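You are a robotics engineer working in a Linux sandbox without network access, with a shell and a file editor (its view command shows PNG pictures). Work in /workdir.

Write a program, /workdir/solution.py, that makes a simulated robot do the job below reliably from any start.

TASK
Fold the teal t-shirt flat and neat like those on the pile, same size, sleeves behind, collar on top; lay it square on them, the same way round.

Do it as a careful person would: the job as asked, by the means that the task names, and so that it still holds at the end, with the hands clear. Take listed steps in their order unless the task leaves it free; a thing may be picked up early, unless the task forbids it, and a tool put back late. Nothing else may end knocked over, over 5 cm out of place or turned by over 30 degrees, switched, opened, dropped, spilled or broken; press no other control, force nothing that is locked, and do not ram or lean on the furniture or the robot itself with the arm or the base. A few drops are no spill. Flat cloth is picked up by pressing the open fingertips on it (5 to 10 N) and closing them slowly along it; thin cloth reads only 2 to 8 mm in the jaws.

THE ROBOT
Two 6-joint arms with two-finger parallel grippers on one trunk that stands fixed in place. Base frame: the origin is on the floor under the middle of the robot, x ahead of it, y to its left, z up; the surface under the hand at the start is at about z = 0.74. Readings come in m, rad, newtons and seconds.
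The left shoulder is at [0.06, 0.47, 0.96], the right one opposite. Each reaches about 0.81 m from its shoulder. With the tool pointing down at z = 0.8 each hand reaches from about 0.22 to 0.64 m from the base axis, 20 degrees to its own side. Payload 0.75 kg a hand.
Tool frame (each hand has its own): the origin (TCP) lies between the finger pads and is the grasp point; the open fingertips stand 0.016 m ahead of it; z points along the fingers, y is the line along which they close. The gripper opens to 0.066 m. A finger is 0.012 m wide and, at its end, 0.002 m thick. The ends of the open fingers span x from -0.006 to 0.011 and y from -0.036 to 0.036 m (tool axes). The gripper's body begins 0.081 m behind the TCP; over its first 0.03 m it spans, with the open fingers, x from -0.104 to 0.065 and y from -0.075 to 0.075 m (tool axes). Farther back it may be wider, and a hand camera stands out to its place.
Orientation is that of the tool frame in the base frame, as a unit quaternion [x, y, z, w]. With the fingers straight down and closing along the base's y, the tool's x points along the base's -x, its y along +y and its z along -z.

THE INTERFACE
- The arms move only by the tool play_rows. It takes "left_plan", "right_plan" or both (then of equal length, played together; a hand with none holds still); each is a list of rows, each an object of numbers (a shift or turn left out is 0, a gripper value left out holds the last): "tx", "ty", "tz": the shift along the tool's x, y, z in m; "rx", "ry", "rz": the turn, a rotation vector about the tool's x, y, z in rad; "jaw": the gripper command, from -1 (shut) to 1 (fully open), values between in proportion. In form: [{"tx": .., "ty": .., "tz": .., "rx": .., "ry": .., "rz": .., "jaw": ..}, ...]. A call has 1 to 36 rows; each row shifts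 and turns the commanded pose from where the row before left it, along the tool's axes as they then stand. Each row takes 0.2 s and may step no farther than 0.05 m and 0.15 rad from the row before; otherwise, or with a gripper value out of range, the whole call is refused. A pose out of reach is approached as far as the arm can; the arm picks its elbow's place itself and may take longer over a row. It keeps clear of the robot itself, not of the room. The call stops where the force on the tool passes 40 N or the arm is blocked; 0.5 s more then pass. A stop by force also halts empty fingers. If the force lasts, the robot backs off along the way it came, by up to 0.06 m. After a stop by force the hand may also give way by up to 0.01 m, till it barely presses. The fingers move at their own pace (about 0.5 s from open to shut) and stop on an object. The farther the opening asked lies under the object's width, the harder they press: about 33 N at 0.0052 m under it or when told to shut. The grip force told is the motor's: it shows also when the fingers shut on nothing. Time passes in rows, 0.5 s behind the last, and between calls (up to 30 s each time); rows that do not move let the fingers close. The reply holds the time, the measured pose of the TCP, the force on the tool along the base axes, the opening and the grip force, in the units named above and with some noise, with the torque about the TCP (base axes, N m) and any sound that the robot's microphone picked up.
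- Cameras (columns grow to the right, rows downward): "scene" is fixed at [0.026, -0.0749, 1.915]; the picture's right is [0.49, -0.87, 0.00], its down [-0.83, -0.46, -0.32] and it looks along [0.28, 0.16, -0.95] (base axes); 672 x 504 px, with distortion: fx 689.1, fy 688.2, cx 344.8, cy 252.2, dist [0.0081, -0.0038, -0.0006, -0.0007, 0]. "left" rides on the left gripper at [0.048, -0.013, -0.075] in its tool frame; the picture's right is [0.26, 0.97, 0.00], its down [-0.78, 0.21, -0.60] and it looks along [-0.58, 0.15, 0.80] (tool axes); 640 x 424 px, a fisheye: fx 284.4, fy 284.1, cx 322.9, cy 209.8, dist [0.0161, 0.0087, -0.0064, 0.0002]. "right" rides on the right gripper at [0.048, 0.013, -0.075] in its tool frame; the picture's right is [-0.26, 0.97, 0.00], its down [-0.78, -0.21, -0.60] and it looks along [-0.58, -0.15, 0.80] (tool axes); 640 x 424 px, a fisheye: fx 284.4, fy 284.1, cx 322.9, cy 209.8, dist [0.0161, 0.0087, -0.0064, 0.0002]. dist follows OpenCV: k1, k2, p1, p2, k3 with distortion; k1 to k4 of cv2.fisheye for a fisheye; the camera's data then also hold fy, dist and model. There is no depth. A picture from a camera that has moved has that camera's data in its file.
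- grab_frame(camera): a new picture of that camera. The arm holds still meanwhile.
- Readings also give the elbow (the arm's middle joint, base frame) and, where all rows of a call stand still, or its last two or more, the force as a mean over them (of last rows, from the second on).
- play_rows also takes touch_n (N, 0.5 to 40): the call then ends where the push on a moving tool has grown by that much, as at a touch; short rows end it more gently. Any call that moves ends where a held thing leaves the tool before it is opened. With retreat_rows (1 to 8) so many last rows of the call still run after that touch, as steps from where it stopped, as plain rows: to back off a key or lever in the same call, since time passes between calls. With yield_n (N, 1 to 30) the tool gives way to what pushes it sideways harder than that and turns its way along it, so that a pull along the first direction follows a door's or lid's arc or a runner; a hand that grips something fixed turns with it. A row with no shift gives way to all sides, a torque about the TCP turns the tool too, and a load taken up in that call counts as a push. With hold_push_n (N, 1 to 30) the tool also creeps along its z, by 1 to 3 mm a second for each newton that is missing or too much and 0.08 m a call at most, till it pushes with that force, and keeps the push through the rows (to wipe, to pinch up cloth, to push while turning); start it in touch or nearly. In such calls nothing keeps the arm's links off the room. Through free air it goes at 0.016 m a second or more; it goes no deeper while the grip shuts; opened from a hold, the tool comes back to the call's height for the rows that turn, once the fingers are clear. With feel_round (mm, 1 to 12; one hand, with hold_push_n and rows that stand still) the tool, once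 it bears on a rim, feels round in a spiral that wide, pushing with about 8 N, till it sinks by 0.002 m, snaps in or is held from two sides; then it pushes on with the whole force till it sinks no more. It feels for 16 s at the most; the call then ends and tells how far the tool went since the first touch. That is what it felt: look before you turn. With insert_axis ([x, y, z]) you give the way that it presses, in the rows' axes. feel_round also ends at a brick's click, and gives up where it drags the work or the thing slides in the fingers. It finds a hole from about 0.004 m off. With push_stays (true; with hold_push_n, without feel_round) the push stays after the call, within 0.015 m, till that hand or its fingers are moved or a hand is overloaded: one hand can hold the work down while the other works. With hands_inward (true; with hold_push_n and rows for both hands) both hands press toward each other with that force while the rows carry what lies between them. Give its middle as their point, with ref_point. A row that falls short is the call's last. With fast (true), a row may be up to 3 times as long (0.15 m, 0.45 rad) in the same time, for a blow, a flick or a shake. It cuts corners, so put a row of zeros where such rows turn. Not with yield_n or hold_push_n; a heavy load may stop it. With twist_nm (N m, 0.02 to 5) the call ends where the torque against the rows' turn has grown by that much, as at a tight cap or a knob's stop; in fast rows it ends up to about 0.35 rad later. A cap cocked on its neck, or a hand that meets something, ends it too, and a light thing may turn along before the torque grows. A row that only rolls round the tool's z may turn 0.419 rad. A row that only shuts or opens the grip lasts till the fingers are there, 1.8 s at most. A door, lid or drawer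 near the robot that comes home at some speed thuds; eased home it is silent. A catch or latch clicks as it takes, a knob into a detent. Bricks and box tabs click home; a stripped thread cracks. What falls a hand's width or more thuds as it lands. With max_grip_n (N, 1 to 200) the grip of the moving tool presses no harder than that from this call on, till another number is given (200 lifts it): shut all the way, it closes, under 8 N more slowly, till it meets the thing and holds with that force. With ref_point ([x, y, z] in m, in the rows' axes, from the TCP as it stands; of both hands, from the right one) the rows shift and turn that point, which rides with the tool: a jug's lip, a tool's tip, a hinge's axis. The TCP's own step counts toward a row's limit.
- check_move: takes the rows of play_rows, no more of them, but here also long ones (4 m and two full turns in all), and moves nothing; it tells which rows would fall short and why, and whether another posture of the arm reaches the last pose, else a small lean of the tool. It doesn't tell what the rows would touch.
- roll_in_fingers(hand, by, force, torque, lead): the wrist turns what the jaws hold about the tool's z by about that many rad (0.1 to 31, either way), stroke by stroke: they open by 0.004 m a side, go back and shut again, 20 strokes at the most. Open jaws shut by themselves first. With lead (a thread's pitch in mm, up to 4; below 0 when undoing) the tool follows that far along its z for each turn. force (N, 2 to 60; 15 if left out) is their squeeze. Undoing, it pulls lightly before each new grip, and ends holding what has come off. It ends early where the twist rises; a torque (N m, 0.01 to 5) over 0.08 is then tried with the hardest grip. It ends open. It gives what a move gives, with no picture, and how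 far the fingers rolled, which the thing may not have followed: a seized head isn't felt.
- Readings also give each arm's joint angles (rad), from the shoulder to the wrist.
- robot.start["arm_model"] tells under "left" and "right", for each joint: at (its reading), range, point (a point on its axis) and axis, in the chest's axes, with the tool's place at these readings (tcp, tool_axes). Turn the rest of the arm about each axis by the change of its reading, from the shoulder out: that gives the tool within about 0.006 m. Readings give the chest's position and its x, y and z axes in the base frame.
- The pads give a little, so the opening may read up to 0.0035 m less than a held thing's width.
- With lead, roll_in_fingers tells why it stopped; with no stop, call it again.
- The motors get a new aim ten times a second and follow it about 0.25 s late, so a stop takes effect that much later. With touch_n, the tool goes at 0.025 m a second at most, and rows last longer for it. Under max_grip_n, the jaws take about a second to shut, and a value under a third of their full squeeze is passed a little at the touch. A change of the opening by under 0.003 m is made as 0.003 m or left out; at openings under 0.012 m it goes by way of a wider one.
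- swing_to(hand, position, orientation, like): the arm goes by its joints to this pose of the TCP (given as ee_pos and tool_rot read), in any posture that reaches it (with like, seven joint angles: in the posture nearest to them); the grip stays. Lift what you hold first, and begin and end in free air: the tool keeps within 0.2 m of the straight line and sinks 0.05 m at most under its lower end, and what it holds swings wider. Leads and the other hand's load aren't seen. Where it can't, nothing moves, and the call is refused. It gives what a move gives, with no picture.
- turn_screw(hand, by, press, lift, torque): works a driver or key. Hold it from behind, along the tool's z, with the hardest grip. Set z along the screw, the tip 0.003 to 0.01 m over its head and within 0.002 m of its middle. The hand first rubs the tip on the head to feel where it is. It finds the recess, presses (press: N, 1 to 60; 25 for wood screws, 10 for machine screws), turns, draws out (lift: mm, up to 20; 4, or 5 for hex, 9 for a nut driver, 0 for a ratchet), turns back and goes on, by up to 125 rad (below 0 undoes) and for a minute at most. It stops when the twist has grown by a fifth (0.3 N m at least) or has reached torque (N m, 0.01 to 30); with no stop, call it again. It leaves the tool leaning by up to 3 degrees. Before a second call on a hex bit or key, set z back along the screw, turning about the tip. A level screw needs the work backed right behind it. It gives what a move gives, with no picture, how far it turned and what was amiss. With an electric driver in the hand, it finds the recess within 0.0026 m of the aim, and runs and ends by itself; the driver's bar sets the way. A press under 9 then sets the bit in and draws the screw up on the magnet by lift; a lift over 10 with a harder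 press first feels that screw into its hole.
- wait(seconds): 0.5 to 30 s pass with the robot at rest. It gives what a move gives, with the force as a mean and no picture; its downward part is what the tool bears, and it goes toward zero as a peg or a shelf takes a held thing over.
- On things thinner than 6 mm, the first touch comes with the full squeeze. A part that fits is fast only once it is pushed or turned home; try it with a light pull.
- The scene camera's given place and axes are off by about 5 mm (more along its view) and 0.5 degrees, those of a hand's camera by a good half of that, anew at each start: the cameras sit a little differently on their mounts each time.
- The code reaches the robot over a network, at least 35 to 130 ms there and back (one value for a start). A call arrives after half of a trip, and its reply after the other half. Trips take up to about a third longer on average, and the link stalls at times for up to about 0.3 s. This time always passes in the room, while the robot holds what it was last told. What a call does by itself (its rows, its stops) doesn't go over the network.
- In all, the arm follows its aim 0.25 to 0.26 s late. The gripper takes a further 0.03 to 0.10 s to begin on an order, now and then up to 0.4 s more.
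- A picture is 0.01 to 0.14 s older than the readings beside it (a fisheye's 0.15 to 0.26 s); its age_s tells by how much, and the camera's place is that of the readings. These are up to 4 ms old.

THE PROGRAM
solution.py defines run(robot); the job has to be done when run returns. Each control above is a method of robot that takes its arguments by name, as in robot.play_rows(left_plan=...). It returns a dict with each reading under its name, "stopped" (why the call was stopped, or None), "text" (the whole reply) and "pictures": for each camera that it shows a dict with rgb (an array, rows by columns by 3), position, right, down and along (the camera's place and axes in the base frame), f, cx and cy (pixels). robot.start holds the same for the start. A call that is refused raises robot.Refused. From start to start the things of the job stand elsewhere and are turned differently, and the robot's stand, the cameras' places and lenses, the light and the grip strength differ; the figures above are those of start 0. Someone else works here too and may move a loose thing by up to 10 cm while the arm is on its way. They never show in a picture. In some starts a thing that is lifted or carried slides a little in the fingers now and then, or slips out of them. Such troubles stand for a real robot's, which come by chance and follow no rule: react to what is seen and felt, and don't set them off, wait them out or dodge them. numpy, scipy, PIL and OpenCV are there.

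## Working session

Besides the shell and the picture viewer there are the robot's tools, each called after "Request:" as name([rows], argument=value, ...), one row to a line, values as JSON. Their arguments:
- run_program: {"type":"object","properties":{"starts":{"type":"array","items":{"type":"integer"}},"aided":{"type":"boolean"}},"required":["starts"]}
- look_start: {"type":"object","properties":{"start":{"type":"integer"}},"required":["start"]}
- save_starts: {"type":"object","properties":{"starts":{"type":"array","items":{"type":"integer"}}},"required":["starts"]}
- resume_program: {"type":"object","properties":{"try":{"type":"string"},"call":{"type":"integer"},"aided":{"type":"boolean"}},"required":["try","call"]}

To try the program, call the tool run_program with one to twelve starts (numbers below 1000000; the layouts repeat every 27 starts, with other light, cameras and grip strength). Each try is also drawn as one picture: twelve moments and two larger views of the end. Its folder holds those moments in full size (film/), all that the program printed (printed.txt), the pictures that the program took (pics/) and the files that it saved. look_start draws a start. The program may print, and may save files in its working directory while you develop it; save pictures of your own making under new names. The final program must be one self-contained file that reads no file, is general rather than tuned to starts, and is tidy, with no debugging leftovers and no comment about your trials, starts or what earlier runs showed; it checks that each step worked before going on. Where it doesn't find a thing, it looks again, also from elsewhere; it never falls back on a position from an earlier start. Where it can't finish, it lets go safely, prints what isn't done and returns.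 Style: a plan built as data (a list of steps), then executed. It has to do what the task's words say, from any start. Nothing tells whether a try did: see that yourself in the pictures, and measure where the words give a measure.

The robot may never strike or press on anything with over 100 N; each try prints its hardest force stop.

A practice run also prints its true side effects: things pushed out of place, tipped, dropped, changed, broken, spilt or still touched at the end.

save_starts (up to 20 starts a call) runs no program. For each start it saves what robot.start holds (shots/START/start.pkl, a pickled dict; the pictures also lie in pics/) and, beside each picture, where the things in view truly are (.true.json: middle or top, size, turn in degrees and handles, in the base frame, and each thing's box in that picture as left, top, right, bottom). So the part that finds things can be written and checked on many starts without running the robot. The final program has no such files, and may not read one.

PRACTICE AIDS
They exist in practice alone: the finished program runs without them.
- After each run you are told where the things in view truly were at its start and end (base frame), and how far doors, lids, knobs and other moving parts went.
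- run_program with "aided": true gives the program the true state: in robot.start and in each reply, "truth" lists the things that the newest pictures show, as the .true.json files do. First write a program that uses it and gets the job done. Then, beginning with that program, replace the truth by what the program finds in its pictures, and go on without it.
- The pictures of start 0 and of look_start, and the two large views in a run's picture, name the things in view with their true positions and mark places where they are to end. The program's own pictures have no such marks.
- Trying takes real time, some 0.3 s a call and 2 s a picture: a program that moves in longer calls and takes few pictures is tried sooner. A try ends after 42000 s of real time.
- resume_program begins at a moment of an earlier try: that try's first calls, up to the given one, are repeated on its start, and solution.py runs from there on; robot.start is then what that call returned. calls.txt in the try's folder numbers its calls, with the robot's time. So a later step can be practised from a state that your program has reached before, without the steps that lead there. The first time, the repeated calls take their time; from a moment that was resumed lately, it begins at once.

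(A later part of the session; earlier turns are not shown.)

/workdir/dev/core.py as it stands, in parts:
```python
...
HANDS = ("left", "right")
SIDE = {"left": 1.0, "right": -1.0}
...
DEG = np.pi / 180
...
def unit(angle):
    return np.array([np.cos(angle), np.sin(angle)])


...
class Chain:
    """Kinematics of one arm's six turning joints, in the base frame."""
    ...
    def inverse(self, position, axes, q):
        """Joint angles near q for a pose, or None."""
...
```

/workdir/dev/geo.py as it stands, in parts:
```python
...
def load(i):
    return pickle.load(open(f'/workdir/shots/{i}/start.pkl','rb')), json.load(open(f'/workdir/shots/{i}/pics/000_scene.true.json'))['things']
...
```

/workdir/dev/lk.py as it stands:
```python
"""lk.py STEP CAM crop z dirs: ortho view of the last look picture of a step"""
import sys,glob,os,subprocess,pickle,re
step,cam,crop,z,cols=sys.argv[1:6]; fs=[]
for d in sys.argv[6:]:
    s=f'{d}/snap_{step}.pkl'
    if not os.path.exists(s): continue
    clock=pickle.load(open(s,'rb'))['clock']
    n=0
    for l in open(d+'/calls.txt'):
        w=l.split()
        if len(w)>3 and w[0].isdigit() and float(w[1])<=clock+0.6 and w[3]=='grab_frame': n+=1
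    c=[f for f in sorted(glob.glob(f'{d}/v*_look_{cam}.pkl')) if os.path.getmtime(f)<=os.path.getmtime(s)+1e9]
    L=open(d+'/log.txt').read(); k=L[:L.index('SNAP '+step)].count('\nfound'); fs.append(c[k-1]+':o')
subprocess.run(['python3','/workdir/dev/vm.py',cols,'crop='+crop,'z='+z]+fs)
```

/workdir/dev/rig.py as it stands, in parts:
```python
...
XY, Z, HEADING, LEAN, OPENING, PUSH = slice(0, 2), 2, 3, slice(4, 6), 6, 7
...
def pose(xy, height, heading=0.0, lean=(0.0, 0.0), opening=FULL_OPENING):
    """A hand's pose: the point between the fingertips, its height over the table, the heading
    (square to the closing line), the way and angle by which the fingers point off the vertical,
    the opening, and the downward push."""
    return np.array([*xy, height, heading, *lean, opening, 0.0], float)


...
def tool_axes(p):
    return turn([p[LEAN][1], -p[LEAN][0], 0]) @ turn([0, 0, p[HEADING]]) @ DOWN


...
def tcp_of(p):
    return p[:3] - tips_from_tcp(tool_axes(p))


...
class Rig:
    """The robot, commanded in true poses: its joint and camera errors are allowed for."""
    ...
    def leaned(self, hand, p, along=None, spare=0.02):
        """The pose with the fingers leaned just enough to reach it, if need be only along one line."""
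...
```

View /workdir/pics/m.png

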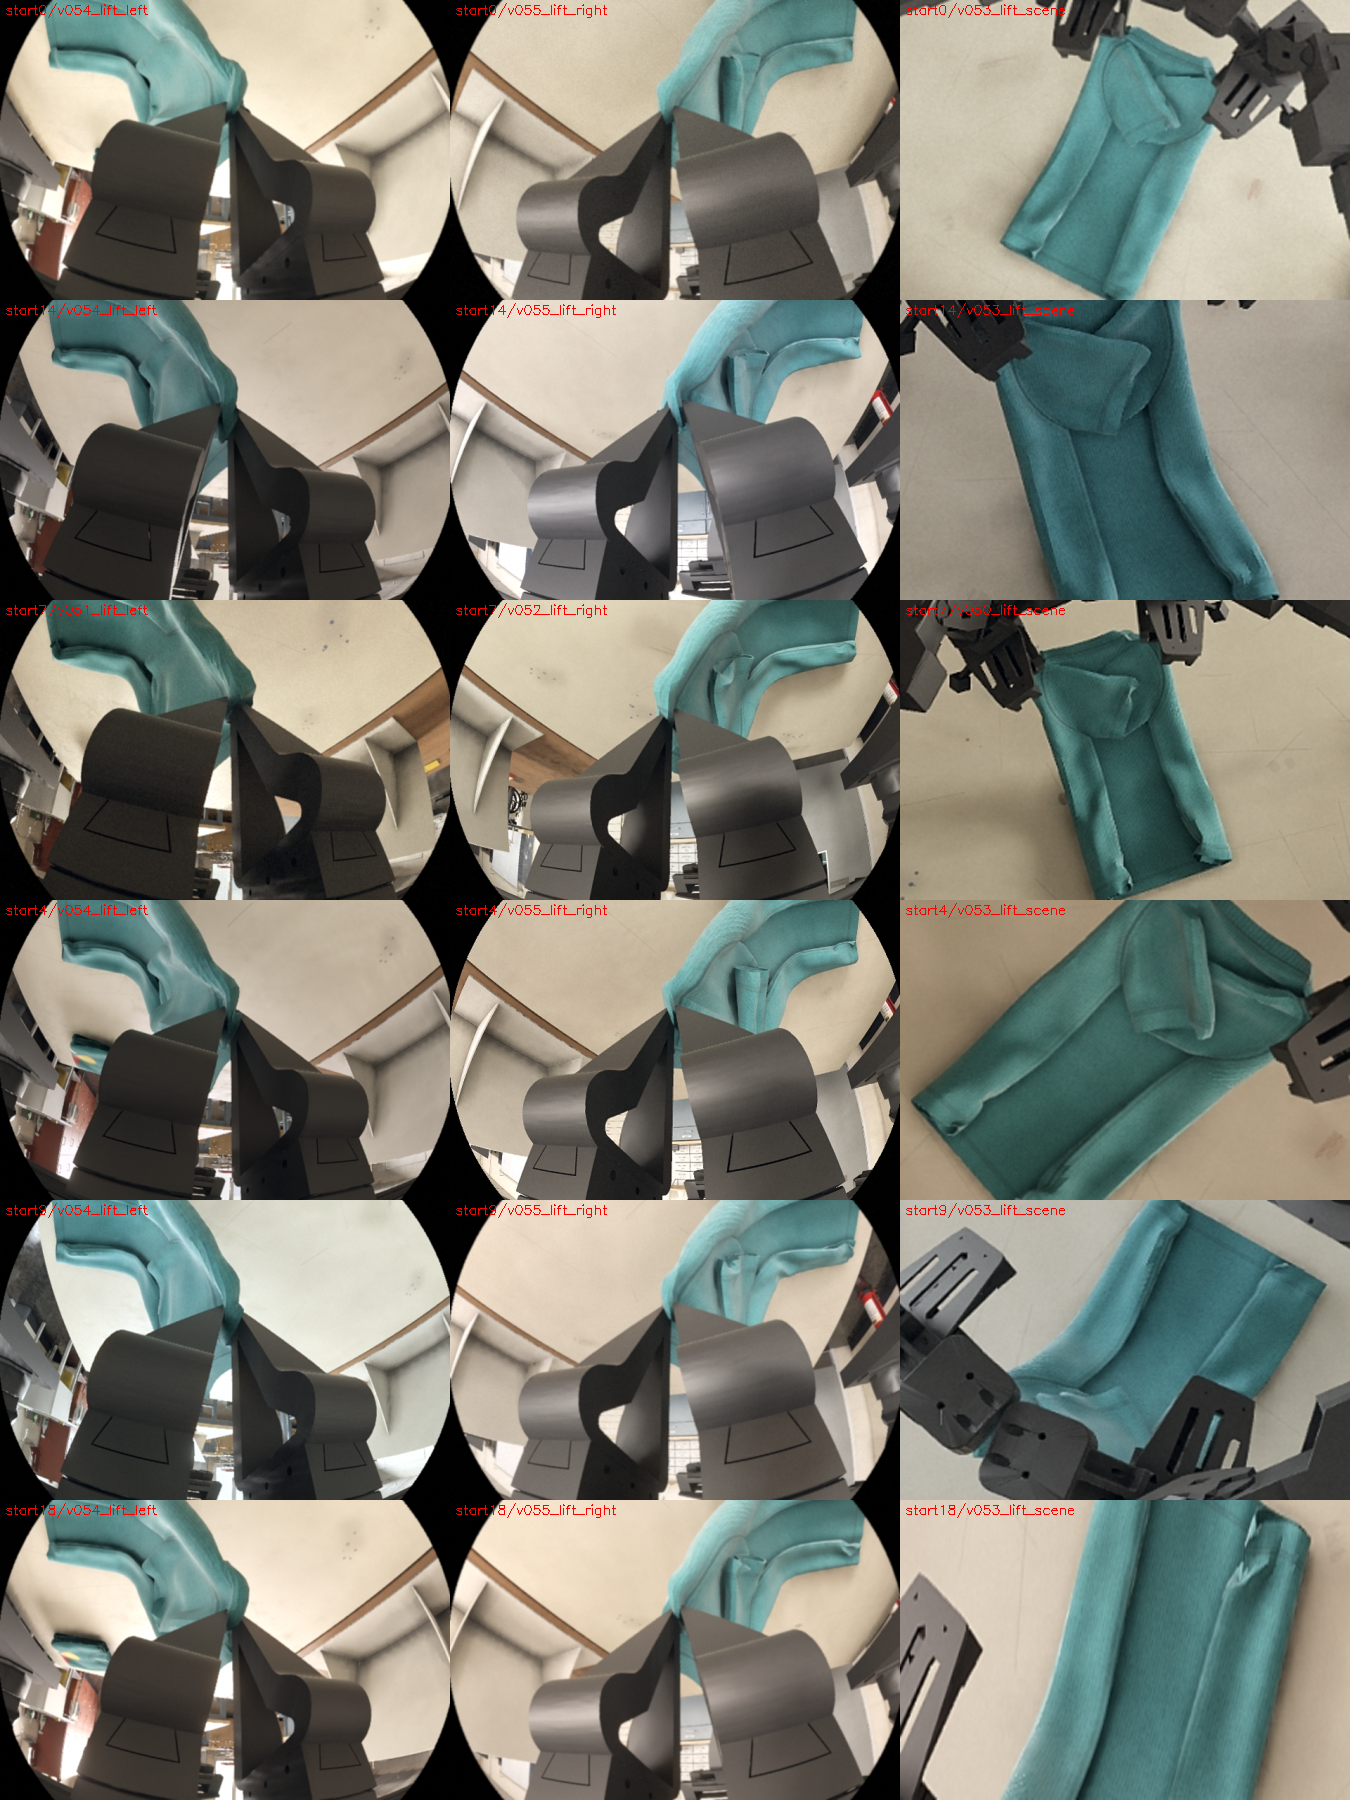

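```bash
cd /workdir/runs && for d in 040_start{0,14,9,7,1,18,21,12,3,26,4} 038_start{12,14,18,9}; do echo "-- $d"; sed -n '/===== half/,/SNAP half/p' $d/log.txt | grep -E '^(lay|     \|)' | cut -c1-150; done; for d in 040_start{0,14,9}; do echo "-- $d onpile"; sed -n '/===== onpile/,/SNAP onpile/p' $d/log.txt | grep -E '^(close|lift|lay|open|     \|)' | cut -c1-150; done; ls | grep -E '^03' | tr '\n' ' '
```

```text
-- 040_start0
lay      t=281/1253 l xy=[0.369 0.071] h=42.4 a=[-113.   35.  -18.] d=[21.1 19.4  0.4] F=[2.0, 14.9, 1.5] w=2.8 g=33
lay      t=281/1253 r xy=[ 0.365 -0.069] h=41.0 a=[112.  36.  18.] d=[ 17.2 -11.9  -1. ] F=[0.0, -14.6, 3.9] w=3.0 g=33
-- 040_start14
lay      t=273/1221 l xy=[0.375 0.07 ] h=41.1 a=[-110.   36.  -16.] d=[22.3 20.9 -0.9] F=[1.5, 17.9, 3.2] w=5.2 g=6
lay      t=273/1221 r xy=[ 0.374 -0.075] h=39.2 a=[115.  35.  18.] d=[ 18.  -19.3  -2.8] F=[-0.1, -17.6, 1.6] w=4.2 g=5
-- 040_start9
lay      t=275/1143 l xy=[0.375 0.081] h=42.0 a=[-109.   36.  -16.] d=[20.6 15.9  0. ] F=[2.2, 13.4, 1.3] w=5.2 g=5
lay      t=275/1143 r xy=[ 0.376 -0.059] h=38.0 a=[114.  34.  19.] d=[ 17.4 -16.7  -4. ] F=[1.4, -13.9, 2.2] w=3.6 g=4
-- 040_start7
lay      t=259/1124 l xy=[0.374 0.071] h=42.3 a=[-112.   35.  -18.] d=[19.1 16.4  0.3] F=[2.3, 14.0, 2.0] w=3.1 g=21
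lay      t=259/1124 r xy=[ 0.369 -0.067] h=40.6 a=[113.  35.  18.] d=[ 13.8 -11.9  -1.4] F=[0.7, -14.6, 2.1] w=3.1 g=21
-- 040_start1
lay      t=243/1151 l xy=[0.367 0.085] h=40.3 a=[-110.   36.  -16.] d=[19.5 20.7 -1.7] F=[1.6, 15.1, 1.6] w=5.1 g=4
lay      t=243/1151 r xy=[ 0.368 -0.058] h=41.2 a=[114.  35.  19.] d=[ 18.1 -15.9  -0.8] F=[1.0, -14.5, 2.3] w=2.9 g=32
-- 040_start18
lay      t=277/1295 l xy=[0.365 0.071] h=41.6 a=[-111.   36.  -18.] d=[15.4 16.8 -0.4] F=[1.5, 12.4, 2.1] w=4.1 g=4
lay      t=277/1295 r xy=[ 0.364 -0.066] h=43.4 a=[112.  35.  18.] d=[ 14.3 -12.    1.4] F=[0.3, -12.4, 3.0] w=2.2 g=32
-- 040_start21
lay      t=244/1093 l xy=[0.372 0.073] h=38.8 a=[-112.   35.  -18.] d=[21.6 18.6 -3.2] F=[2.1, 15.0, 1.9] w=3.6 g=5
lay      t=244/1093 r xy=[ 0.367 -0.068] h=39.3 a=[111.  36.  17.] d=[ 18.1 -15.3  -2.7] F=[-0.2, -13.6, 2.3] w=2.4 g=32
-- 040_start12
lay      t=280/1147 l xy=[0.373 0.067] h=41.8 a=[-112.   35.  -17.] d=[20.7 19.6 -0.2] F=[1.4, 16.4, 1.9] w=4.0 g=4
lay      t=280/1147 r xy=[ 0.368 -0.076] h=39.6 a=[112.  35.  17.] d=[ 17.  -16.9  -2.4] F=[1.1, -16.3, 1.5] w=4.4 g=4
-- 040_start3
lay      t=270/1141 l xy=[0.372 0.075] h=43.0 a=[-112.   35.  -17.] d=[23.9 23.1  1. ] F=[2.3, 19.3, 2.1] w=3.7 g=4
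lay      t=270/1141 r xy=[ 0.363 -0.066] h=41.4 a=[112.  35.  17.] d=[ 16.  -16.9  -0.6] F=[0.6, -18.4, 1.6] w=4.0 g=5
-- 040_start26
lay      t=262/1204 l xy=[0.371 0.077] h=40.1 a=[-111.   36.  -17.] d=[17.5 16.1 -1.9] F=[1.5, 13.9, 2.6] w=4.7 g=4
lay      t=262/1204 r xy=[ 0.368 -0.059] h=40.1 a=[114.  35.  19.] d=[ 13.7 -13.7  -1.9] F=[1.3, -14.2, 1.9] w=3.2 g=33
-- 040_start4
lay      t=272/1222 l xy=[0.37  0.073] h=38.7 a=[-110.   36.  -16.] d=[15.7 15.2 -3.3] F=[0.7, 13.8, 3.4] w=4.2 g=33
lay      t=272/1222 r xy=[ 0.374 -0.065] h=39.0 a=[115.  34.  19.] d=[ 16.5 -15.   -3. ] F=[2.3, -13.3, 2.4] w=2.8 g=34
-- 038_start12
lay      t=282/938 l xy=[0.356 0.057] h=77.6 a=[-105.   32.  -26.] d=[14.9  0.5 35.6] F=[1.2, -0.7, 1.6] w=4.2 g=4
lay      t=282/938 r xy=[ 0.367 -0.054] h=81.6 a=[115.  26.  30.] d=[16.3  1.3 39.6] F=[0.2, 0.7, 1.9] w=3.4 g=3
     | right hand out of reach, approached as far as the arm can: row 14 (row 14: the arm can't take that pose from this posture; short by 0.007 m and
lay      t=283/960 l xy=[0.343 0.059] h=60.1 a=[-106.   32.  -24.] d=[ 2.5  2.6 18.1] F=[0.6, -1.1, 1.5] w=4.2 g=4
lay      t=283/960 r xy=[ 0.357 -0.055] h=66.7 a=[115.  26.  30.] d=[ 6.2  0.7 24.7] F=[-0.3, -1.4, 0.2] w=3.4 g=3
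     | right hand out of reach, approached as far as the arm can: row 3 (row 3: the arm can't take that pose from this posture; short by 0.008 m and 0
-- 038_start14
lay      t=302/1093 l xy=[0.35  0.049] h=77.3 a=[-106.   31.  -26.] d=[13.2 -1.5 35.3] F=[0.7, -0.7, 0.4] w=4.0 g=4
lay      t=302/1093 r xy=[ 0.362 -0.06 ] h=83.8 a=[113.  26.  30.] d=[18.   0.  41.8] F=[0.8, 0.1, 0.1] w=2.2 g=33
     | right hand out of reach, approached as far as the arm can: row 15 (row 15: the arm can't take that pose from this posture; short by 0.007 m and
lay      t=304/1121 l xy=[0.337 0.053] h=37.2 a=[-108.   33.  -25.] d=[ 0.4  3.1 -4.8] F=[0.7, -0.8, 2.6] w=4.0 g=3
lay      t=304/1121 r xy=[ 0.342 -0.061] h=38.8 a=[116.  29.  30.] d=[-2.2 -0.6 -3.2] F=[1.0, 0.8, 1.2] w=2.2 g=33
-- 038_start18
lay      t=277/1058 l xy=[0.358 0.062] h=77.1 a=[-105.   32.  -25.] d=[13.   4.3 35.1] F=[0.4, -0.4, 1.1] w=4.1 g=5
lay      t=277/1058 r xy=[ 0.371 -0.05 ] h=83.3 a=[115.  26.  31.] d=[16.2  0.4 41.3] F=[-0.1, 0.2, 0.7] w=2.2 g=33
     | right hand out of reach, approached as far as the arm can: row 14 (row 14: the arm can't take that pose from this posture; short by 0.007 m and
lay      t=279/1092 l xy=[0.345 0.06 ] h=37.4 a=[-107.   33.  -24.] d=[ 0.3  2.2 -4.6] F=[0.8, -1.6, 2.3] w=4.1 g=6
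lay      t=279/1092 r xy=[ 0.352 -0.049] h=36.9 a=[117.  28.  30.] d=[-2.4  0.7 -5.1] F=[0.9, -0.2, 1.1] w=2.2 g=33
-- 038_start9
lay      t=274/1004 l xy=[0.352 0.051] h=79.9 a=[-106.   32.  -26.] d=[14.1 -0.7 37.9] F=[0.8, -0.3, 0.2] w=4.0 g=9
lay      t=274/1004 r xy=[ 0.364 -0.058] h=80.2 a=[114.  26.  30.] d=[16.8  1.1 38.2] F=[-0.4, 1.8, 1.3] w=1.8 g=32
     | right hand out of reach, approached as far as the arm can: row 15 (row 15: the arm can't take that pose from this posture; short by 0.005 m and
lay      t=276/1032 l xy=[0.335 0.055] h=35.3 a=[-107.   33.  -24.] d=[-2.4  3.5 -6.7] F=[0.7, -0.8, 2.0] w=4.0 g=8
lay      t=276/1032 r xy=[ 0.343 -0.059] h=37.6 a=[117.  28.  30.] d=[-3.6  0.4 -4.4] F=[0.3, 1.3, 1.2] w=1.8 g=33
-- 040_start0 onpile
close    t=416/2006 l xy=[0.538 0.042] h=5.5 a=[ 88.   5. -17.] d=[-1.8 -5.5  3. ] F=[-8.9, 6.3, 13.3] w=3.2 g=33
close    t=416/2006 r xy=[ 0.536 -0.031] h=3.9 a=[-90.   5.  16.] d=[-2.9  5.7  1.6] F=[-9.6, -6.7, 10.8] w=4.0 g=6
lift     t=418/2037 l xy=[0.53  0.051] h=76.7 a=[ 89.   1. -17.] d=[ 1.6 -0.4 -3.3] F=[1.2, -0.2, -4.3] w=3.2 g=33
lift     t=418/2037 r xy=[ 0.528 -0.037] h=79.6 a=[-91.   3.  18.] d=[ 1.1 -0.6 -0.4] F=[1.7, 0.9, -3.3] w=3.4 g=5
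lay      t=422/2114 l xy=[0.315 0.058] h=59.2 a=[ 88.  -0. -16.] d=[-0.1  1.5  1.2] F=[1.1, -1.2, 2.2] w=3.2 g=33
lay      t=422/2114 r xy=[ 0.313 -0.032] h=59.0 a=[-91.   1.  16.] d=[ 0.  -0.1  1. ] F=[0.5, 1.0, 1.3] w=3.4 g=5
open     t=424/2144 l xy=[0.29  0.059] h=62.0 a=[ 89.  -0. -16.] d=[-0.   2.5  0. ] F=[4.0, -5.8, -2.0] w=26.0 g=0
open     t=424/2144 r xy=[ 0.288 -0.031] h=59.5 a=[-91.   1.  16.] d=[-0.5  0.5 -2.5] F=[3.9, 5.3, -3.0] w=25.8 g=0
-- 040_start14 onpile
close    t=378/1711 l xy=[0.531 0.047] h=2.9 a=[ 87.   4. -16.] d=[-2.2 -5.2  1.9] F=[-10.1, 5.7, 11.8] w=3.6 g=10
close    t=378/1711 r xy=[ 0.526 -0.027] h=4.0 a=[-92.   6.  16.] d=[-2.9  5.6  2. ] F=[-7.6, -5.0, 12.3] w=2.4 g=7
lift     t=379/1742 l xy=[0.523 0.053] h=75.7 a=[ 88.   0. -17.] d=[ 0.3  0.5 -4.3] F=[0.3, -1.0, -3.8] w=3.6 g=10
lift     t=379/1742 r xy=[ 0.518 -0.035] h=77.0 a=[-93.   2.  17.] d=[-1.4  0.1 -3. ] F=[3.9, 3.1, -3.1] w=2.2 g=6
lay      t=383/1804 l xy=[0.315 0.065] h=62.8 a=[ 85.  -1. -16.] d=[1.1 0.8 4.8] F=[1.7, -0.6, 1.7] w=3.6 g=10
lay      t=383/1804 r xy=[ 0.309 -0.025] h=60.7 a=[-94.   1.  16.] d=[ 1.7 -1.7  2.7] F=[0.1, 1.3, 2.2] w=2.2 g=6
open     t=385/1829 l xy=[0.289 0.068] h=63.0 a=[ 85.  -1. -16.] d=[0.5 1.3 1. ] F=[3.3, -5.4, -1.6] w=26.0 g=0
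open     t=385/1829 r xy=[ 0.283 -0.025] h=61.2 a=[-94.   1.  15.] d=[ 0.9 -3.2 -0.8] F=[3.0, 5.5, -1.8] w=26.4 g=0
-- 040_start9 onpile
close    t=380/1712 l xy=[0.53  0.052] h=3.3 a=[ 86.   4. -16.] d=[-3.5 -4.   1.3] F=[-9.1, 6.0, 11.5] w=4.4 g=34
close    t=380/1712 r xy=[ 0.527 -0.021] h=4.6 a=[-93.   6.  16.] d=[-2.3  6.5  2.1] F=[-9.6, -6.4, 11.7] w=3.0 g=33
lift     t=382/1762 l xy=[0.525 0.058] h=78.0 a=[ 86.  -1. -16.] d=[ 0.8 -1.2 -2. ] F=[1.4, -1.2, -3.5] w=4.4 g=33
lift     t=382/1762 r xy=[ 0.519 -0.028] h=77.4 a=[-94.   3.  18.] d=[ 1.   0.1 -2.6] F=[0.8, 0.8, -3.5] w=2.8 g=34
lay      t=386/1901 l xy=[0.312 0.072] h=59.6 a=[ 87.  -0. -16.] d=[1.7 1.  1.6] F=[1.7, -1.9, 2.0] w=4.4 g=33
lay      t=386/1901 r xy=[ 0.308 -0.016] h=59.1 a=[-93.   1.  16.] d=[1.1 0.3 1.1] F=[1.3, 1.2, 2.4] w=2.8 g=33
open     t=388/1934 l xy=[0.286 0.076] h=62.0 a=[ 87.  -1. -15.] d=[0.4 3.2 0. ] F=[4.2, -6.3, -3.0] w=25.6 g=0
open     t=388/1934 r xy=[ 0.283 -0.016] h=62.2 a=[-93.   1.  16.] d=[ 1.6 -0.9  0.2] F=[3.3, 6.1, -2.2] w=25.8 g=0
030_start18 031_start18 032_start18 033_start18 034_start18 035_start18 036_start18 037_start18 038_start0 038_start1 038_start12 038_start14 038_start18 038_start21 038_start22 038_start26 038_start3 038_start4 038_start7 038_start9 039_start0 
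```

```bash
cd /workdir/runs && python3 ../dev/lk.py half left 0.28,0.56,-0.14,0.14 0.755 5 038_start{0,14,9,7,18,21,12,26,4,22}; cat > ../dev/kin.py <<'E'
import pickle,numpy as np
exec(open('/workdir/dev/core.py').read()+open('/workdir/dev/rig.py').read())
np.set_printoptions(precision=3,suppress=True,linewidth=200)
S=pickle.load(open('/workdir/shots/0/start.pkl','rb')); chest=np.array(S['chest position'])
CH={h:Chain(S['arm_model'][h],chest) for h in HANDS}
def joints(h,ps,q=None):
    q=np.array(S[h+'_joint angles'])[Chain.USED] if q is None else q; out=[]
    p0=pose((0.32, 0.44 * SIDE[h]), 0.20, -30 * DEG * SIDE[h])
    for p in [p0+(ps[0]-p0)*f for f in np.linspace(0,1,20)]: q=CH[h].inverse(tcp_of(p),tool_axes(p),q)
    for p in ps: q=CH[h].inverse(tcp_of(p),tool_axes(p),q); out.append(q)
    return np.array(out)
def body(p,pts):
    return tcp_of(p)+np.array(pts)@tool_axes(p).T
E
python3 - <<'E'
exec(open('/workdir/dev/kin.py').read())
print(np.degrees(CH['left'].range).round(0).tolist()); print(np.degrees(CH['right'].range).round(0).tolist())
pts=[(x,y,z) for x in(-0.104,0.065) for y in(-0.075,0,0.075) for z in(-0.081,-0.111)]
print(pts)
for n,xy,hd,ln in (('contact',(0.37,0.070),-112,(35,-17.5)),('lift ok',(0.556,0.056),-80,(8,-22)),('038 ok',(0.35,0.053),-110,(30,-28)),('close ok',(0.555,0.05),-68,(9,-29)),('pile ok',(0.53,0.037),88,(5,-16.5))):
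    p=pose(xy,0.04,hd*DEG,np.array(ln)*DEG); print(n,body(p,pts)[:,1],np.degrees(joints('left',[p])).round(0))
E
```

```text
[[-175.0, 175.0], [-104.0, 70.0], [2.0, 178.0], [-175.0, 175.0], [-105.0, 126.0], [-175.0, 175.0]]
[[-175.0, 175.0], [-104.0, 70.0], [2.0, 178.0], [-175.0, 175.0], [-105.0, 126.0], [-175.0, 175.0]]
[(-0.104, -0.075, -0.081), (-0.104, -0.075, -0.111), (-0.104, 0, -0.081), (-0.104, 0, -0.111), (-0.104, 0.075, -0.081), (-0.104, 0.075, -0.111), (0.065, -0.075, -0.081), (0.065, -0.075, -0.111), (0.065, 0, -0.081), (0.065, 0, -0.111), (0.065, 0.075, -0.081), (0.065, 0.075, -0.111)]
contact [ 0.022  0.031  0.002  0.01  -0.019 -0.01   0.178  0.186  0.157  0.166  0.137  0.145] [[ 61.  31. 112. -81.  21.  23.]]
lift ok [-0.016 -0.005 -0.002  0.009  0.012  0.023  0.137  0.148  0.151  0.162  0.165  0.177] [[ 36.  58.  49.  16.  55. -52.]]
038 ok [ 0.02   0.033  0.006  0.019 -0.009  0.005  0.167  0.181  0.153  0.167  0.139  0.153] [[  60.   29.  116. -114.   12.   60.]]
close ok [-0.013  0.001  0.014  0.028  0.041  0.056  0.121  0.136  0.149  0.163  0.176  0.19 ] [[ 34.  55.  56.  25.  47. -48.]]
pile ok [0.163 0.171 0.164 0.173 0.166 0.174 0.001 0.009 0.002 0.011 0.004 0.012] [[ 39.  61.  41.  11.  63. 124.]]
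```

View /workdir/pics/m.png

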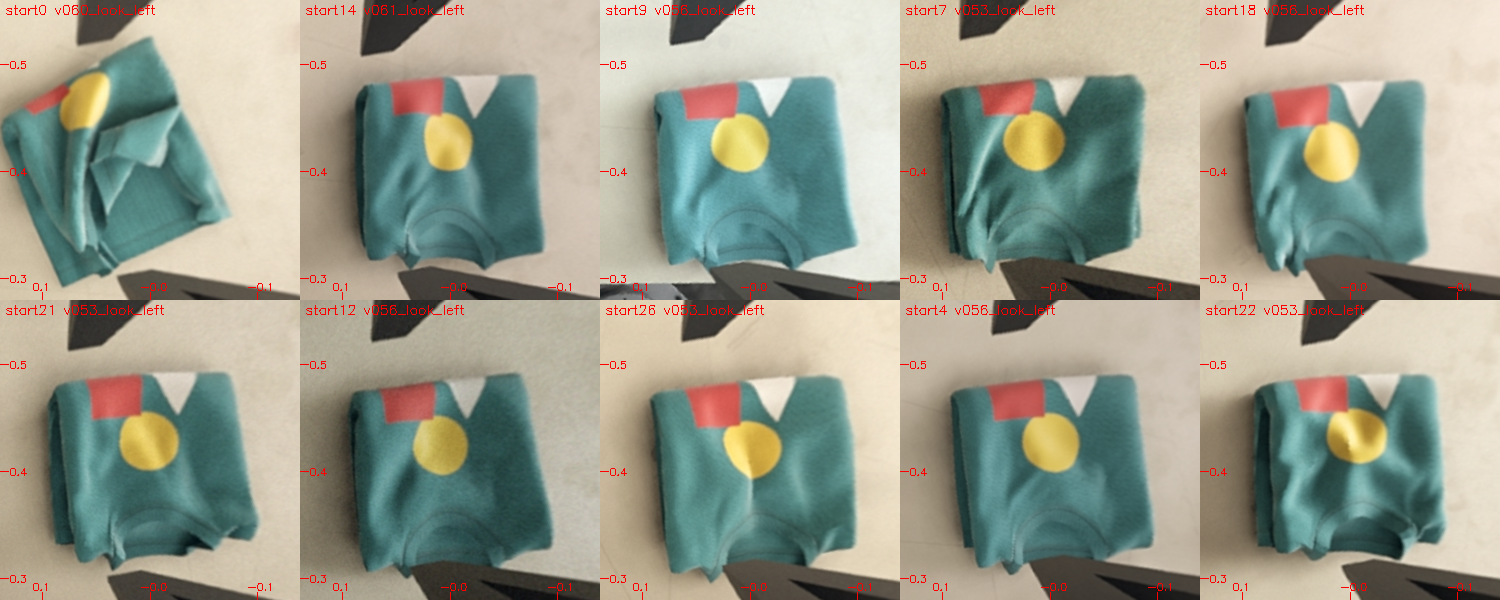

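```bash
cd /workdir/dev && python3 - <<'E'
exec(open('/workdir/dev/kin.py').read())
def path(hend,tilt0,tilt1,back,y=0.054,off=0.0,yaw=0.0,pw=2):
    out=[]
    for a in np.linspace(0,90,9)*DEG:
        s=0.3+0.7*np.sin(a); hd=(-68+(hend+68)*s)*DEG+yaw; t=(tilt0+(tilt1-tilt0)*s)*DEG
        out.append(pose((0.555+(0.345-0.555)*np.sin(a),y+off),0.042+0.113*np.cos(a),hd,unit(hd)*t+unit(yaw)*back*DEG*s**pw,0))
    return out
for hend in (-100,-112,-125,-140):
  for tilt in (21,25,29,33):
    row=[]
    for back in (20,30,42,52):
        P=path(hend,27,tilt,back); cl=min(body(p,[(-0.104,0,-0.081),(-0.104,0.015,-0.081),(-0.104,-0.015,-0.081)])[:,1].min() for p in P)
        j5=min(np.abs(joints('left',path(hend,27,tilt,back,off=o,yaw=w*DEG))[:,4]).min() for o in(-0.015,0.015) for w in(-4,4))
        row.append('b%d cl=%5.1f j5=%2.0f lean=%s'%(back,cl*1000,np.degrees(j5),np.degrees(P[-1][LEAN]).round(0)))
    print(hend,tilt,' | '.join(row))
E
```

```text
-100 21 b20 cl=-10.7 j5=17 lean=[ 16. -21.] | b30 cl=-11.6 j5=11 lean=[ 26. -21.] | b42 cl=-13.2 j5=16 lean=[ 38. -21.] | b52 cl=-14.8 j5=16 lean=[ 48. -21.]
-100 25 b20 cl= -1.8 j5=12 lean=[ 16. -25.] | b30 cl= -2.9 j5= 6 lean=[ 26. -25.] | b42 cl= -4.7 j5=11 lean=[ 38. -25.] | b52 cl= -6.9 j5=12 lean=[ 48. -25.]
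-100 29 b20 cl=  4.6 j5= 8 lean=[ 15. -29.] | b30 cl=  4.6 j5= 2 lean=[ 25. -29.] | b42 cl=  4.0 j5= 5 lean=[ 37. -29.] | b52 cl=  0.7 j5= 8 lean=[ 47. -29.]
-100 33 b20 cl=  7.4 j5= 6 lean=[ 14. -32.] | b30 cl=  7.4 j5= 1 lean=[ 24. -32.] | b42 cl=  7.4 j5= 1 lean=[ 36. -32.] | b52 cl=  7.3 j5= 4 lean=[ 46. -32.]
-112 21 b20 cl=-11.0 j5=22 lean=[ 12. -19.] | b30 cl=-12.4 j5=13 lean=[ 22. -19.] | b42 cl=-14.4 j5=16 lean=[ 34. -19.] | b52 cl=-16.4 j5=16 lean=[ 44. -19.]
-112 25 b20 cl= -2.8 j5=19 lean=[ 11. -23.] | b30 cl= -4.3 j5= 9 lean=[ 21. -23.] | b42 cl= -6.7 j5=11 lean=[ 33. -23.] | b52 cl= -9.0 j5=12 lean=[ 43. -23.]
-112 29 b20 cl=  5.0 j5=16 lean=[  9. -27.] | b30 cl=  4.0 j5= 6 lean=[ 19. -27.] | b42 cl=  1.4 j5= 5 lean=[ 31. -27.] | b52 cl= -1.3 j5= 7 lean=[ 41. -27.]
-112 33 b20 cl=  7.8 j5=16 lean=[  8. -31.] | b30 cl=  7.8 j5= 2 lean=[ 18. -31.] | b42 cl=  7.7 j5= 0 lean=[ 30. -31.] | b52 cl=  6.7 j5= 3 lean=[ 40. -31.]
numpy/linalg/_linalg.py:2431: RuntimeWarning: invalid value encountered in det
  r = _umath_linalg.det(a, signature=signature)
Traceback (most recent call last):
  File "<stdin>", line 13, in <module>
  File "<stdin>", line 13, in <genexpr>
  File "<string>", line 10, in joints
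  File "<string>", line 127, in inverse
  File "<string>", line 39, in turn_of
  File "scipy/spatial/transform/_rotation.pyx", line 1159, in scipy.spatial.transform._rotation.Rotation.from_matrix
numpy.linalg.LinAlgError: SVD did not converge
```

```bash
cd /workdir/dev && python3 - <<'E' 2>&1 | grep -v Warn
exec(open('/workdir/dev/kin.py').read())
def path(hend,tilt0,tilt1,back,y=0.054,off=0.0,yaw=0.0,pw=2):
    out=[]
    for a in np.linspace(0,90,9)*DEG:
        s=0.3+0.7*np.sin(a); hd=(-68+(hend+68)*s)*DEG+yaw; t=(tilt0+(tilt1-tilt0)*s)*DEG
        out.append(pose((0.555+(0.345-0.555)*np.sin(a),y+off),0.042+0.113*np.cos(a),hd+np.pi,unit(hd)*t+unit(yaw)*back*DEG*s**pw,0))
    return out
for hend in (-90,-100,-112,-125):
  for tilt in (10,13,16):
    row=[]
    for back in (30,42,52):
        P=path(hend,15,tilt,back); cl=min(body(p,[(0.065,0,-0.081),(0.065,0.02,-0.081),(0.065,-0.02,-0.081)])[:,1].min() for p in P)
        Q=np.degrees(np.vstack([joints('left',path(hend,15,tilt,back,off=o,yaw=w*DEG)) for o in(-0.015,0.015) for w in(-4,4)]))
        row.append('b%d cl=%5.1f j5=%2.0f j7=%3.0f lean=%s'%(back,cl*1000,np.abs(Q[:,4]).min(),Q[:,5].max(),np.degrees(P[-1][LEAN]).round(0)))
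    print(hend,tilt,' | '.join(row))
E
cd /workdir/runs; sed -n '/===== half/,/SNAP half/p' 038_start18/log.txt | grep -E '^(     \|)' | cut -c1-450
```

```text
  r = _umath_linalg.det(a, signature=signature)
Traceback (most recent call last):
  File "<stdin>", line 13, in <module>
  File "<string>", line 9, in joints
  File "<string>", line 127, in inverse
  File "<string>", line 39, in turn_of
  File "scipy/spatial/transform/_rotation.pyx", line 1159, in scipy.spatial.transform._rotation.Rotation.from_matrix
numpy.linalg.LinAlgError: SVD did not converge
     | right hand out of reach, approached as far as the arm can: row 14 (row 14: the arm can't take that pose from this posture; short by 0.007 m and 0.017 rad)
```

```bash
cd /workdir/dev && cat >> kin.py <<'E'
R=Rig.__new__(Rig); R.chain=CH
E
python3 - <<'E' 2>&1 | grep -v Warn
exec(open('/workdir/dev/kin.py').read())
def path(hend,tilt0,tilt1,back,y=0.054,off=0.0,yaw=0.0,pw=2):
    out=[]
    for a in np.linspace(0,90,9)*DEG:
        s=0.3+0.7*np.sin(a); hd=(-68+(hend+68)*s)*DEG+yaw; t=(tilt0+(tilt1-tilt0)*s)*DEG
        out.append(R.leaned('left',pose((0.555+(0.345-0.555)*np.sin(a),y+off),0.042+0.113*np.cos(a),hd+np.pi,unit(hd)*t+unit(yaw)*back*DEG*s**pw,0),spare=0.015))
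    return out
for hend in (-90,-100,-112,-125):
  for tilt in (10,13,16):
    row=[]
    for back in (30,42,52):
      try:
        P=path(hend,15,tilt,back); cl=min(body(p,[(0.065,0,-0.081),(0.065,0.02,-0.081),(0.065,-0.02,-0.081)])[:,1].min() for p in P)
        Q=np.degrees(np.vstack([joints('left',path(hend,15,tilt,back,off=o,yaw=w*DEG)) for o in(-0.015,0.015) for w in(-4,4)]))
        row.append('b%d cl=%5.1f j5=%2.0f j7=%3.0f lean=%s'%(back,cl*1000,np.abs(Q[:,4]).min(),Q[:,5].max(),np.degrees(P[-1][LEAN]).round(0)))
      except Exception as e: row.append('fail')
    print(hend,tilt,' | '.join(row))
E
```

```text
-90 10 b30 cl=  5.2 j5=26 j7=200 lean=[ 30. -10.] | b42 cl=  4.1 j5=30 j7=225 lean=[ 42. -10.] | b52 cl=  3.1 j5=31 j7=241 lean=[ 52. -10.]
-90 13 b30 cl= 10.3 j5=22 j7=204 lean=[ 30. -13.] | b42 cl=  8.9 j5=27 j7=233 lean=[ 42. -13.] | b52 cl=  7.6 j5=28 j7=247 lean=[ 52. -13.]
-90 16 b30 cl= 13.6 j5=18 j7=210 lean=[ 30. -16.] | b42 cl= 13.5 j5=23 j7=241 lean=[ 42. -16.] | b52 cl= 12.2 j5=24 j7=254 lean=[ 52. -16.]
-100 10 b30 cl=  3.8 j5=26 j7=185 lean=[ 28. -10.] | b42 cl=  3.2 j5=30 j7=212 lean=[ 40. -10.] | b52 cl=  2.6 j5=31 j7=229 lean=[ 50. -10.]
-100 13 b30 cl=  9.3 j5=22 j7=188 lean=[ 28. -13.] | b42 cl=  8.6 j5=26 j7=218 lean=[ 40. -13.] | b52 cl=  7.7 j5=27 j7=235 lean=[ 50. -13.]
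-100 16 b30 cl= 14.5 j5=18 j7=191 lean=[ 27. -16.] | b42 cl= 14.0 j5=23 j7=225 lean=[ 39. -16.] | b52 cl= 13.0 j5=24 j7=241 lean=[ 49. -16.]
-112 10 b30 cl=  2.0 j5=27 j7=168 lean=[26. -9.] | b42 cl=  1.3 j5=30 j7=194 lean=[38. -9.] | b52 cl=  0.5 j5=31 j7=213 lean=[48. -9.]
-112 13 b30 cl=  7.1 j5=23 j7=168 lean=[ 25. -12.] | b42 cl=  6.2 j5=26 j7=197 lean=[ 37. -12.] | b52 cl=  5.2 j5=27 j7=217 lean=[ 47. -12.]
-112 16 b30 cl= 12.3 j5=19 j7=167 lean=[ 24. -15.] | b42 cl= 11.2 j5=23 j7=202 lean=[ 36. -15.] | b52 cl= 10.1 j5=24 j7=222 lean=[ 46. -15.]
-125 10 b30 cl=  2.7 j5=29 j7=149 lean=[24. -8.] | b42 cl=  1.9 j5=30 j7=175 lean=[36. -8.] | b52 cl=  1.1 j5=32 j7=194 lean=[46. -8.]
-125 13 b30 cl=  7.1 j5=26 j7=147 lean=[ 23. -11.] | b42 cl=  6.1 j5=27 j7=176 lean=[ 35. -11.] | b52 cl=  5.1 j5=29 j7=196 lean=[ 45. -11.]
-125 16 b30 cl= 11.6 j5=23 j7=143 lean=[ 21. -13.] | b42 cl= 10.4 j5=23 j7=177 lean=[ 33. -13.] | b52 cl=  9.2 j5=26 j7=199 lean=[ 43. -13.]
```

```bash
cd /workdir/dev && python3 - <<'E' 2>&1 | grep -v Warn
exec(open('/workdir/dev/kin.py').read())
def path(xe,hend,tilt,back,y=0.054,off=0.0,yaw=0.0,pw=2,low=0.042):
    out=[]
    for a in np.linspace(0,90,13)*DEG:
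        s=0.3+0.7*np.sin(a); hd=(-68+(hend+68)*s)*DEG+yaw; t=tilt*DEG
        out.append(R.leaned('left',pose((0.555+(xe-0.555)*np.sin(a),y+off),low+(0.155-low)*np.cos(a),hd,unit(hd)*t+unit(yaw)*back*DEG*s**pw,0),spare=0.015))
    return out
for xe in (0.30,0.345,0.39,0.43):
  for hend,tilt in ((-100,30),(-112,31),(-125,32),(-135,34)):
    row=[]
    for back in (20,30,42,52):
      try:
        P=path(xe,hend,tilt,back); cl=min(body(p,[(-0.104,0,-0.081),(-0.104,0.015,-0.081),(-0.104,-0.015,-0.081)])[:,1].min() for p in P)
        Q=np.degrees(np.vstack([joints('left',path(xe,hend,tilt,back,off=o,yaw=w*DEG)) for o in(-0.015,0.015) for w in(-4,4)]))
        row.append('b%d cl=%4.1f j5=%2.0f %s'%(back,cl*1000,np.abs(Q[:,4]).min(),np.degrees(P[-1][LEAN]).round(0)))
      except Exception as e: row.append('fail')
    print(xe,hend,tilt,' | '.join(row))
E
```

```text
0.3 -100 30 b20 cl= 9.6 j5= 3 [ 15. -30.] | b30 cl= 8.4 j5= 3 [ 25. -30.] | b42 cl= 6.1 j5= 5 [ 37. -30.] | b52 cl= 2.7 j5= 5 [ 47. -30.]
0.3 -112 31 b20 cl=10.1 j5=11 [  8. -29.] | b30 cl= 8.3 j5= 2 [ 18. -29.] | b42 cl= 5.5 j5= 5 [ 30. -29.] | b52 cl= 2.7 j5= 5 [ 40. -29.]
0.3 -125 32 b20 cl=12.4 j5=22 [  2. -26.] | b30 cl=10.2 j5=10 [ 12. -26.] | b42 cl= 7.0 j5= 5 [ 24. -26.] | b52 cl= 3.9 j5= 7 [ 34. -26.]
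0.3 -135 34 b20 cl=17.3 j5=30 [ -4. -24.] | b30 cl=15.2 j5=19 [  6. -24.] | b42 cl=11.9 j5= 7 [ 18. -24.] | b52 cl= 8.7 j5= 9 [ 28. -24.]
0.345 -100 30 b20 cl= 9.6 j5= 7 [ 15. -30.] | b30 cl= 8.4 j5= 1 [ 25. -30.] | b42 cl= 6.1 j5= 4 [ 37. -30.] | b52 cl= 2.7 j5= 6 [ 47. -30.]
0.345 -112 31 b20 cl=10.1 j5=16 [  8. -29.] | b30 cl= 8.3 j5= 4 [ 18. -29.] | b42 cl= 5.5 j5= 3 [ 30. -29.] | b52 cl= 2.7 j5= 4 [ 40. -29.]
0.345 -125 32 b20 cl=12.4 j5=26 [  2. -26.] | b30 cl=10.2 j5=14 [ 12. -26.] | b42 cl= 7.0 j5= 2 [ 24. -26.] | b52 cl= 3.9 j5= 6 [ 34. -26.]
0.345 -135 34 b20 cl=17.3 j5=35 [ -4. -24.] | b30 cl=15.2 j5=23 [  6. -24.] | b42 cl=11.9 j5=10 [ 18. -24.] | b52 cl= 8.7 j5= 8 [ 28. -24.]
0.39 -100 30 b20 cl= 9.6 j5=12 [ 15. -30.] | b30 cl= 8.4 j5= 3 [ 25. -30.] | b42 cl= 6.1 j5= 3 [ 37. -30.] | b52 cl= 2.7 j5= 4 [ 47. -30.]
0.39 -112 31 b20 cl=10.1 j5=21 [  8. -29.] | b30 cl= 8.3 j5= 7 [ 18. -29.] | b42 cl= 5.5 j5= 1 [ 30. -29.] | b52 cl= 2.7 j5= 3 [ 40. -29.]
0.39 -125 32 b20 cl=12.4 j5=32 [  2. -26.] | b30 cl=10.2 j5=18 [ 12. -26.] | b42 cl= 7.0 j5= 5 [ 24. -26.] | b52 cl= 3.9 j5= 5 [ 34. -26.]
0.39 -135 34 b20 cl=17.3 j5=41 [ -4. -24.] | b30 cl=15.2 j5=28 [  6. -24.] | b42 cl=11.9 j5=14 [ 18. -24.] | b52 cl= 8.7 j5= 5 [ 28. -24.]
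0.43 -100 30 b20 cl= 9.6 j5=16 [ 15. -30.] | b30 cl= 8.4 j5= 3 [ 25. -30.] | b42 cl= 6.1 j5= 1 [ 37. -30.] | b52 cl= 2.7 j5= 2 [ 47. -30.]
0.43 -112 31 b20 cl=10.1 j5=25 [  8. -29.] | b30 cl= 8.3 j5=12 [ 18. -29.] | b42 cl= 5.5 j5= 1 [ 30. -29.] | b52 cl= 2.7 j5= 2 [ 40. -29.]
0.43 -125 32 b20 cl=12.4 j5=36 [  2. -26.] | b30 cl=10.2 j5=23 [ 12. -26.] | b42 cl= 7.0 j5= 9 [ 24. -26.] | b52 cl= 3.9 j5= 3 [ 34. -26.]
0.43 -135 34 b20 cl=17.3 j5=46 [ -4. -24.] | b30 cl=15.2 j5=32 [  6. -24.] | b42 cl=11.9 j5=17 [ 18. -24.] | b52 cl= 8.7 j5= 6 [ 28. -24.]
```

```bash
cd /workdir/runs && cat 040_start3/printed.txt | head -20; ls 040_start3/pics | tail -4; ls 040_start3/film | head -3; tail -5 040_start3/calls.txt; f=$(ls 040_start3/pics/*.json | tail -1); cat $f | head -c 600; for s in 0 14 9 7 1 18 21 12 3 26 4; do echo "$s: $(grep -E '^(goal|PPROBE pile)' 040_start$s/log.txt | cut -c1-45 | tr '\n' ' ') $(grep -E '^(PROBE half)' 038_start$s/log.txt 2>/dev/null| sed 's/.*top/top038/')"; done
```

```text
337_right.json
337_right.png
338_right.json
338_right.png
00_0s.png
01_36s.png
02_72s.png
297 432.1 s play_rows
298 433.1 s wait
299 433.2 s grab_frame
300 433.3 s grab_frame
301 435.2 s play_rows
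{"position": [0.3441, -0.3204, 1.0717], "right": [-0.8034, 0.5955, -0.0058], "down": [0.4887, 0.6649, 0.5648], "along": [0.3402, 0.4509, -0.8252], "f": 284.4, "cx": 322.9, "cy": 209.8, "fy": 284.1, "dist": [0.0161, 0.0087, -0.0064, 0.0002], "model": "fisheye", "age_s": 0.239}0: PPROBE pile (0.456,-0.387,13.0) 2 (-151,438,- goal (0.380,0.011,-1.4) PPROBE pile (0.386,0.012,-2.0) 2 (287,50,-32) PPROBE pile (0.454,-0.290,14.0) 2 (77,61,9) (  top038 52
14: PPROBE pile (0.512,-0.388,23.0) 2 (-46,352,-3 goal (0.373,0.016,-2.6) PPROBE pile (0.376,0.020,-4.0) 2 (283,58,-27) PPROBE pile (0.506,-0.234,24.0) 2 (74,83,11)   top038 38
9: PPROBE pile (0.585,-0.403,28.0) 2 (-49,482,-3 goal (0.373,0.026,-3.9) PPROBE pile (0.371,0.022,-4.0) 2 (278,39,-29) PPROBE pile (0.586,-0.270,28.0) 2 (63,40,8) (  top038 38
7: goal (0.380,0.034,-6.6) PPROBE pile (0.376,0.028,-6.0) 2 (289,43,-27) PPROBE pile (0.404,-0.466,30.0) 2 (72,34,10)   top038 35
1: goal (0.366,0.020,-1.5) PPROBE pile (0.367,0.020,-2.0) 2 (284,40,-29) PPROBE pile (0.429,-0.368,-32.0) 2 (106,28,0)  
18: PPROBE pile (0.329,-0.379,7.0) 2 (-64,255,-38 goal (0.377,0.023,-3.9) PPROBE pile (0.382,0.022,-5.0) 2 (286,47,-33) PPROBE pile (0.331,-0.311,8.0) 2 (79,23,9) (6  top038 35
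21: goal (0.376,0.018,-2.2) PPROBE pile (0.377,0.010,-5.0) 2 (286,51,-26) PPROBE pile (0.460,-0.416,-20.0) 2 (78,43,11) PPROBE pile (0.459,-0.425,-22.0) 2 (79,46,10) PPROBE pile (0.459,-0.427,-22.0) 2 (78,44,10)  top038 43
12: PPROBE pile (0.512,-0.388,-31.0) 2 (-359,114, goal (0.376,0.017,-3.0) PPROBE pile (0.380,0.020,-5.0) 2 (288,54,-26) PPROBE pile (0.510,-0.288,-28.0) 2 (84,52,11)  top038 38
3: PPROBE pile (0.389,-0.371,-2.0) 2 (-160,364,- goal (0.373,0.020,-2.3) PPROBE pile (0.375,0.016,-3.0) 2 (292,55,-29) PPROBE pile (0.367,-0.219,-3.0) 2 (103,61,-4)  
26: goal (0.378,0.038,-6.5) PPROBE pile (0.377,0.037,-7.0) 2 (276,29,-30) PPROBE pile (0.307,-0.507,-9.0) 2 (105,12,-5)  top038 33
4: PPROBE pile (0.386,-0.371,-7.0) 2 (-196,333,- goal (0.380,0.038,-6.9) PPROBE pile (0.392,0.036,-7.0) 2 (268,50,-30) PPROBE pile (0.348,-0.203,-11.0) 2 (103,36,0)  top038 35
```

```bash
cd /workdir/runs && cat > ../dev/big.py <<'E'
"""big.py dirs: the largest deviations and forces by step and tag"""
import sys,re,numpy as np,collections
D=collections.defaultdict(list)
for d in sys.argv[1:]:
    for l in open(d+'/log.txt'):
        if l.startswith('====='): step=l.split()[1]
        m=re.match(r'(\S+)\s+t=\S+ ([lr]) .* d=\[([^]]*)\] F=\[([^]]*)\]',l)
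        if m: D[step,m[1],m[2]].append((np.linalg.norm([float(x) for x in m[3].split()][:2]),np.linalg.norm(eval(m[4])),d.split('start')[1]))
        if l.startswith('     |'): print(d,step,l[:200].strip())
for k,v in D.items():
    a=max(v); b=max(v,key=lambda x:x[1])
    if a[0]>12 or b[1]>17: print(k,'d=%.0f (%s) F=%.0f (%s)'%(a[0],a[2],b[1],b[2]))
E
python3 ../dev/big.py 040_start*
```

```text
040_start22 flap1 | stopped in row 5 (left hand): the held thing left the tool; the commanded pose is now the measured one
('room', 'down', 'r') d=3 (4) F=22 (3)
('room', 'shove', 'r') d=15 (9) F=12 (4)
('slide', 'down', 'l') d=3 (26) F=17 (18)
('slide', 'shove', 'r') d=14 (0) F=16 (1)
('flap1', 'down', 'l') d=4 (1) F=19 (7)
('flap1', 'close', 'r') d=6 (3) F=18 (1)
('flap1', 'drag', 'l') d=47 (22) F=14 (22)
('flap1', 'drag', 'r') d=44 (22) F=15 (22)
('flap2', 'close', 'l') d=9 (0) F=18 (14)
('half', 'shove', 'l') d=15 (18) F=14 (9)
('half', 'down', 'r') d=6 (18) F=18 (7)
('half', 'lay', 'l') d=33 (3) F=20 (3)
('half', 'lay', 'r') d=26 (14) F=18 (3)
('fetch', 'down', 'r') d=3 (18) F=19 (3)
('fetch', 'shove', 'r') d=21 (12) F=21 (1)
('onpile', 'close', 'l') d=6 (7) F=18 (7)
('onpile', 'close', 'r') d=9 (26) F=18 (18)
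('back', 'shove', 'r') d=27 (9) F=19 (26)
```

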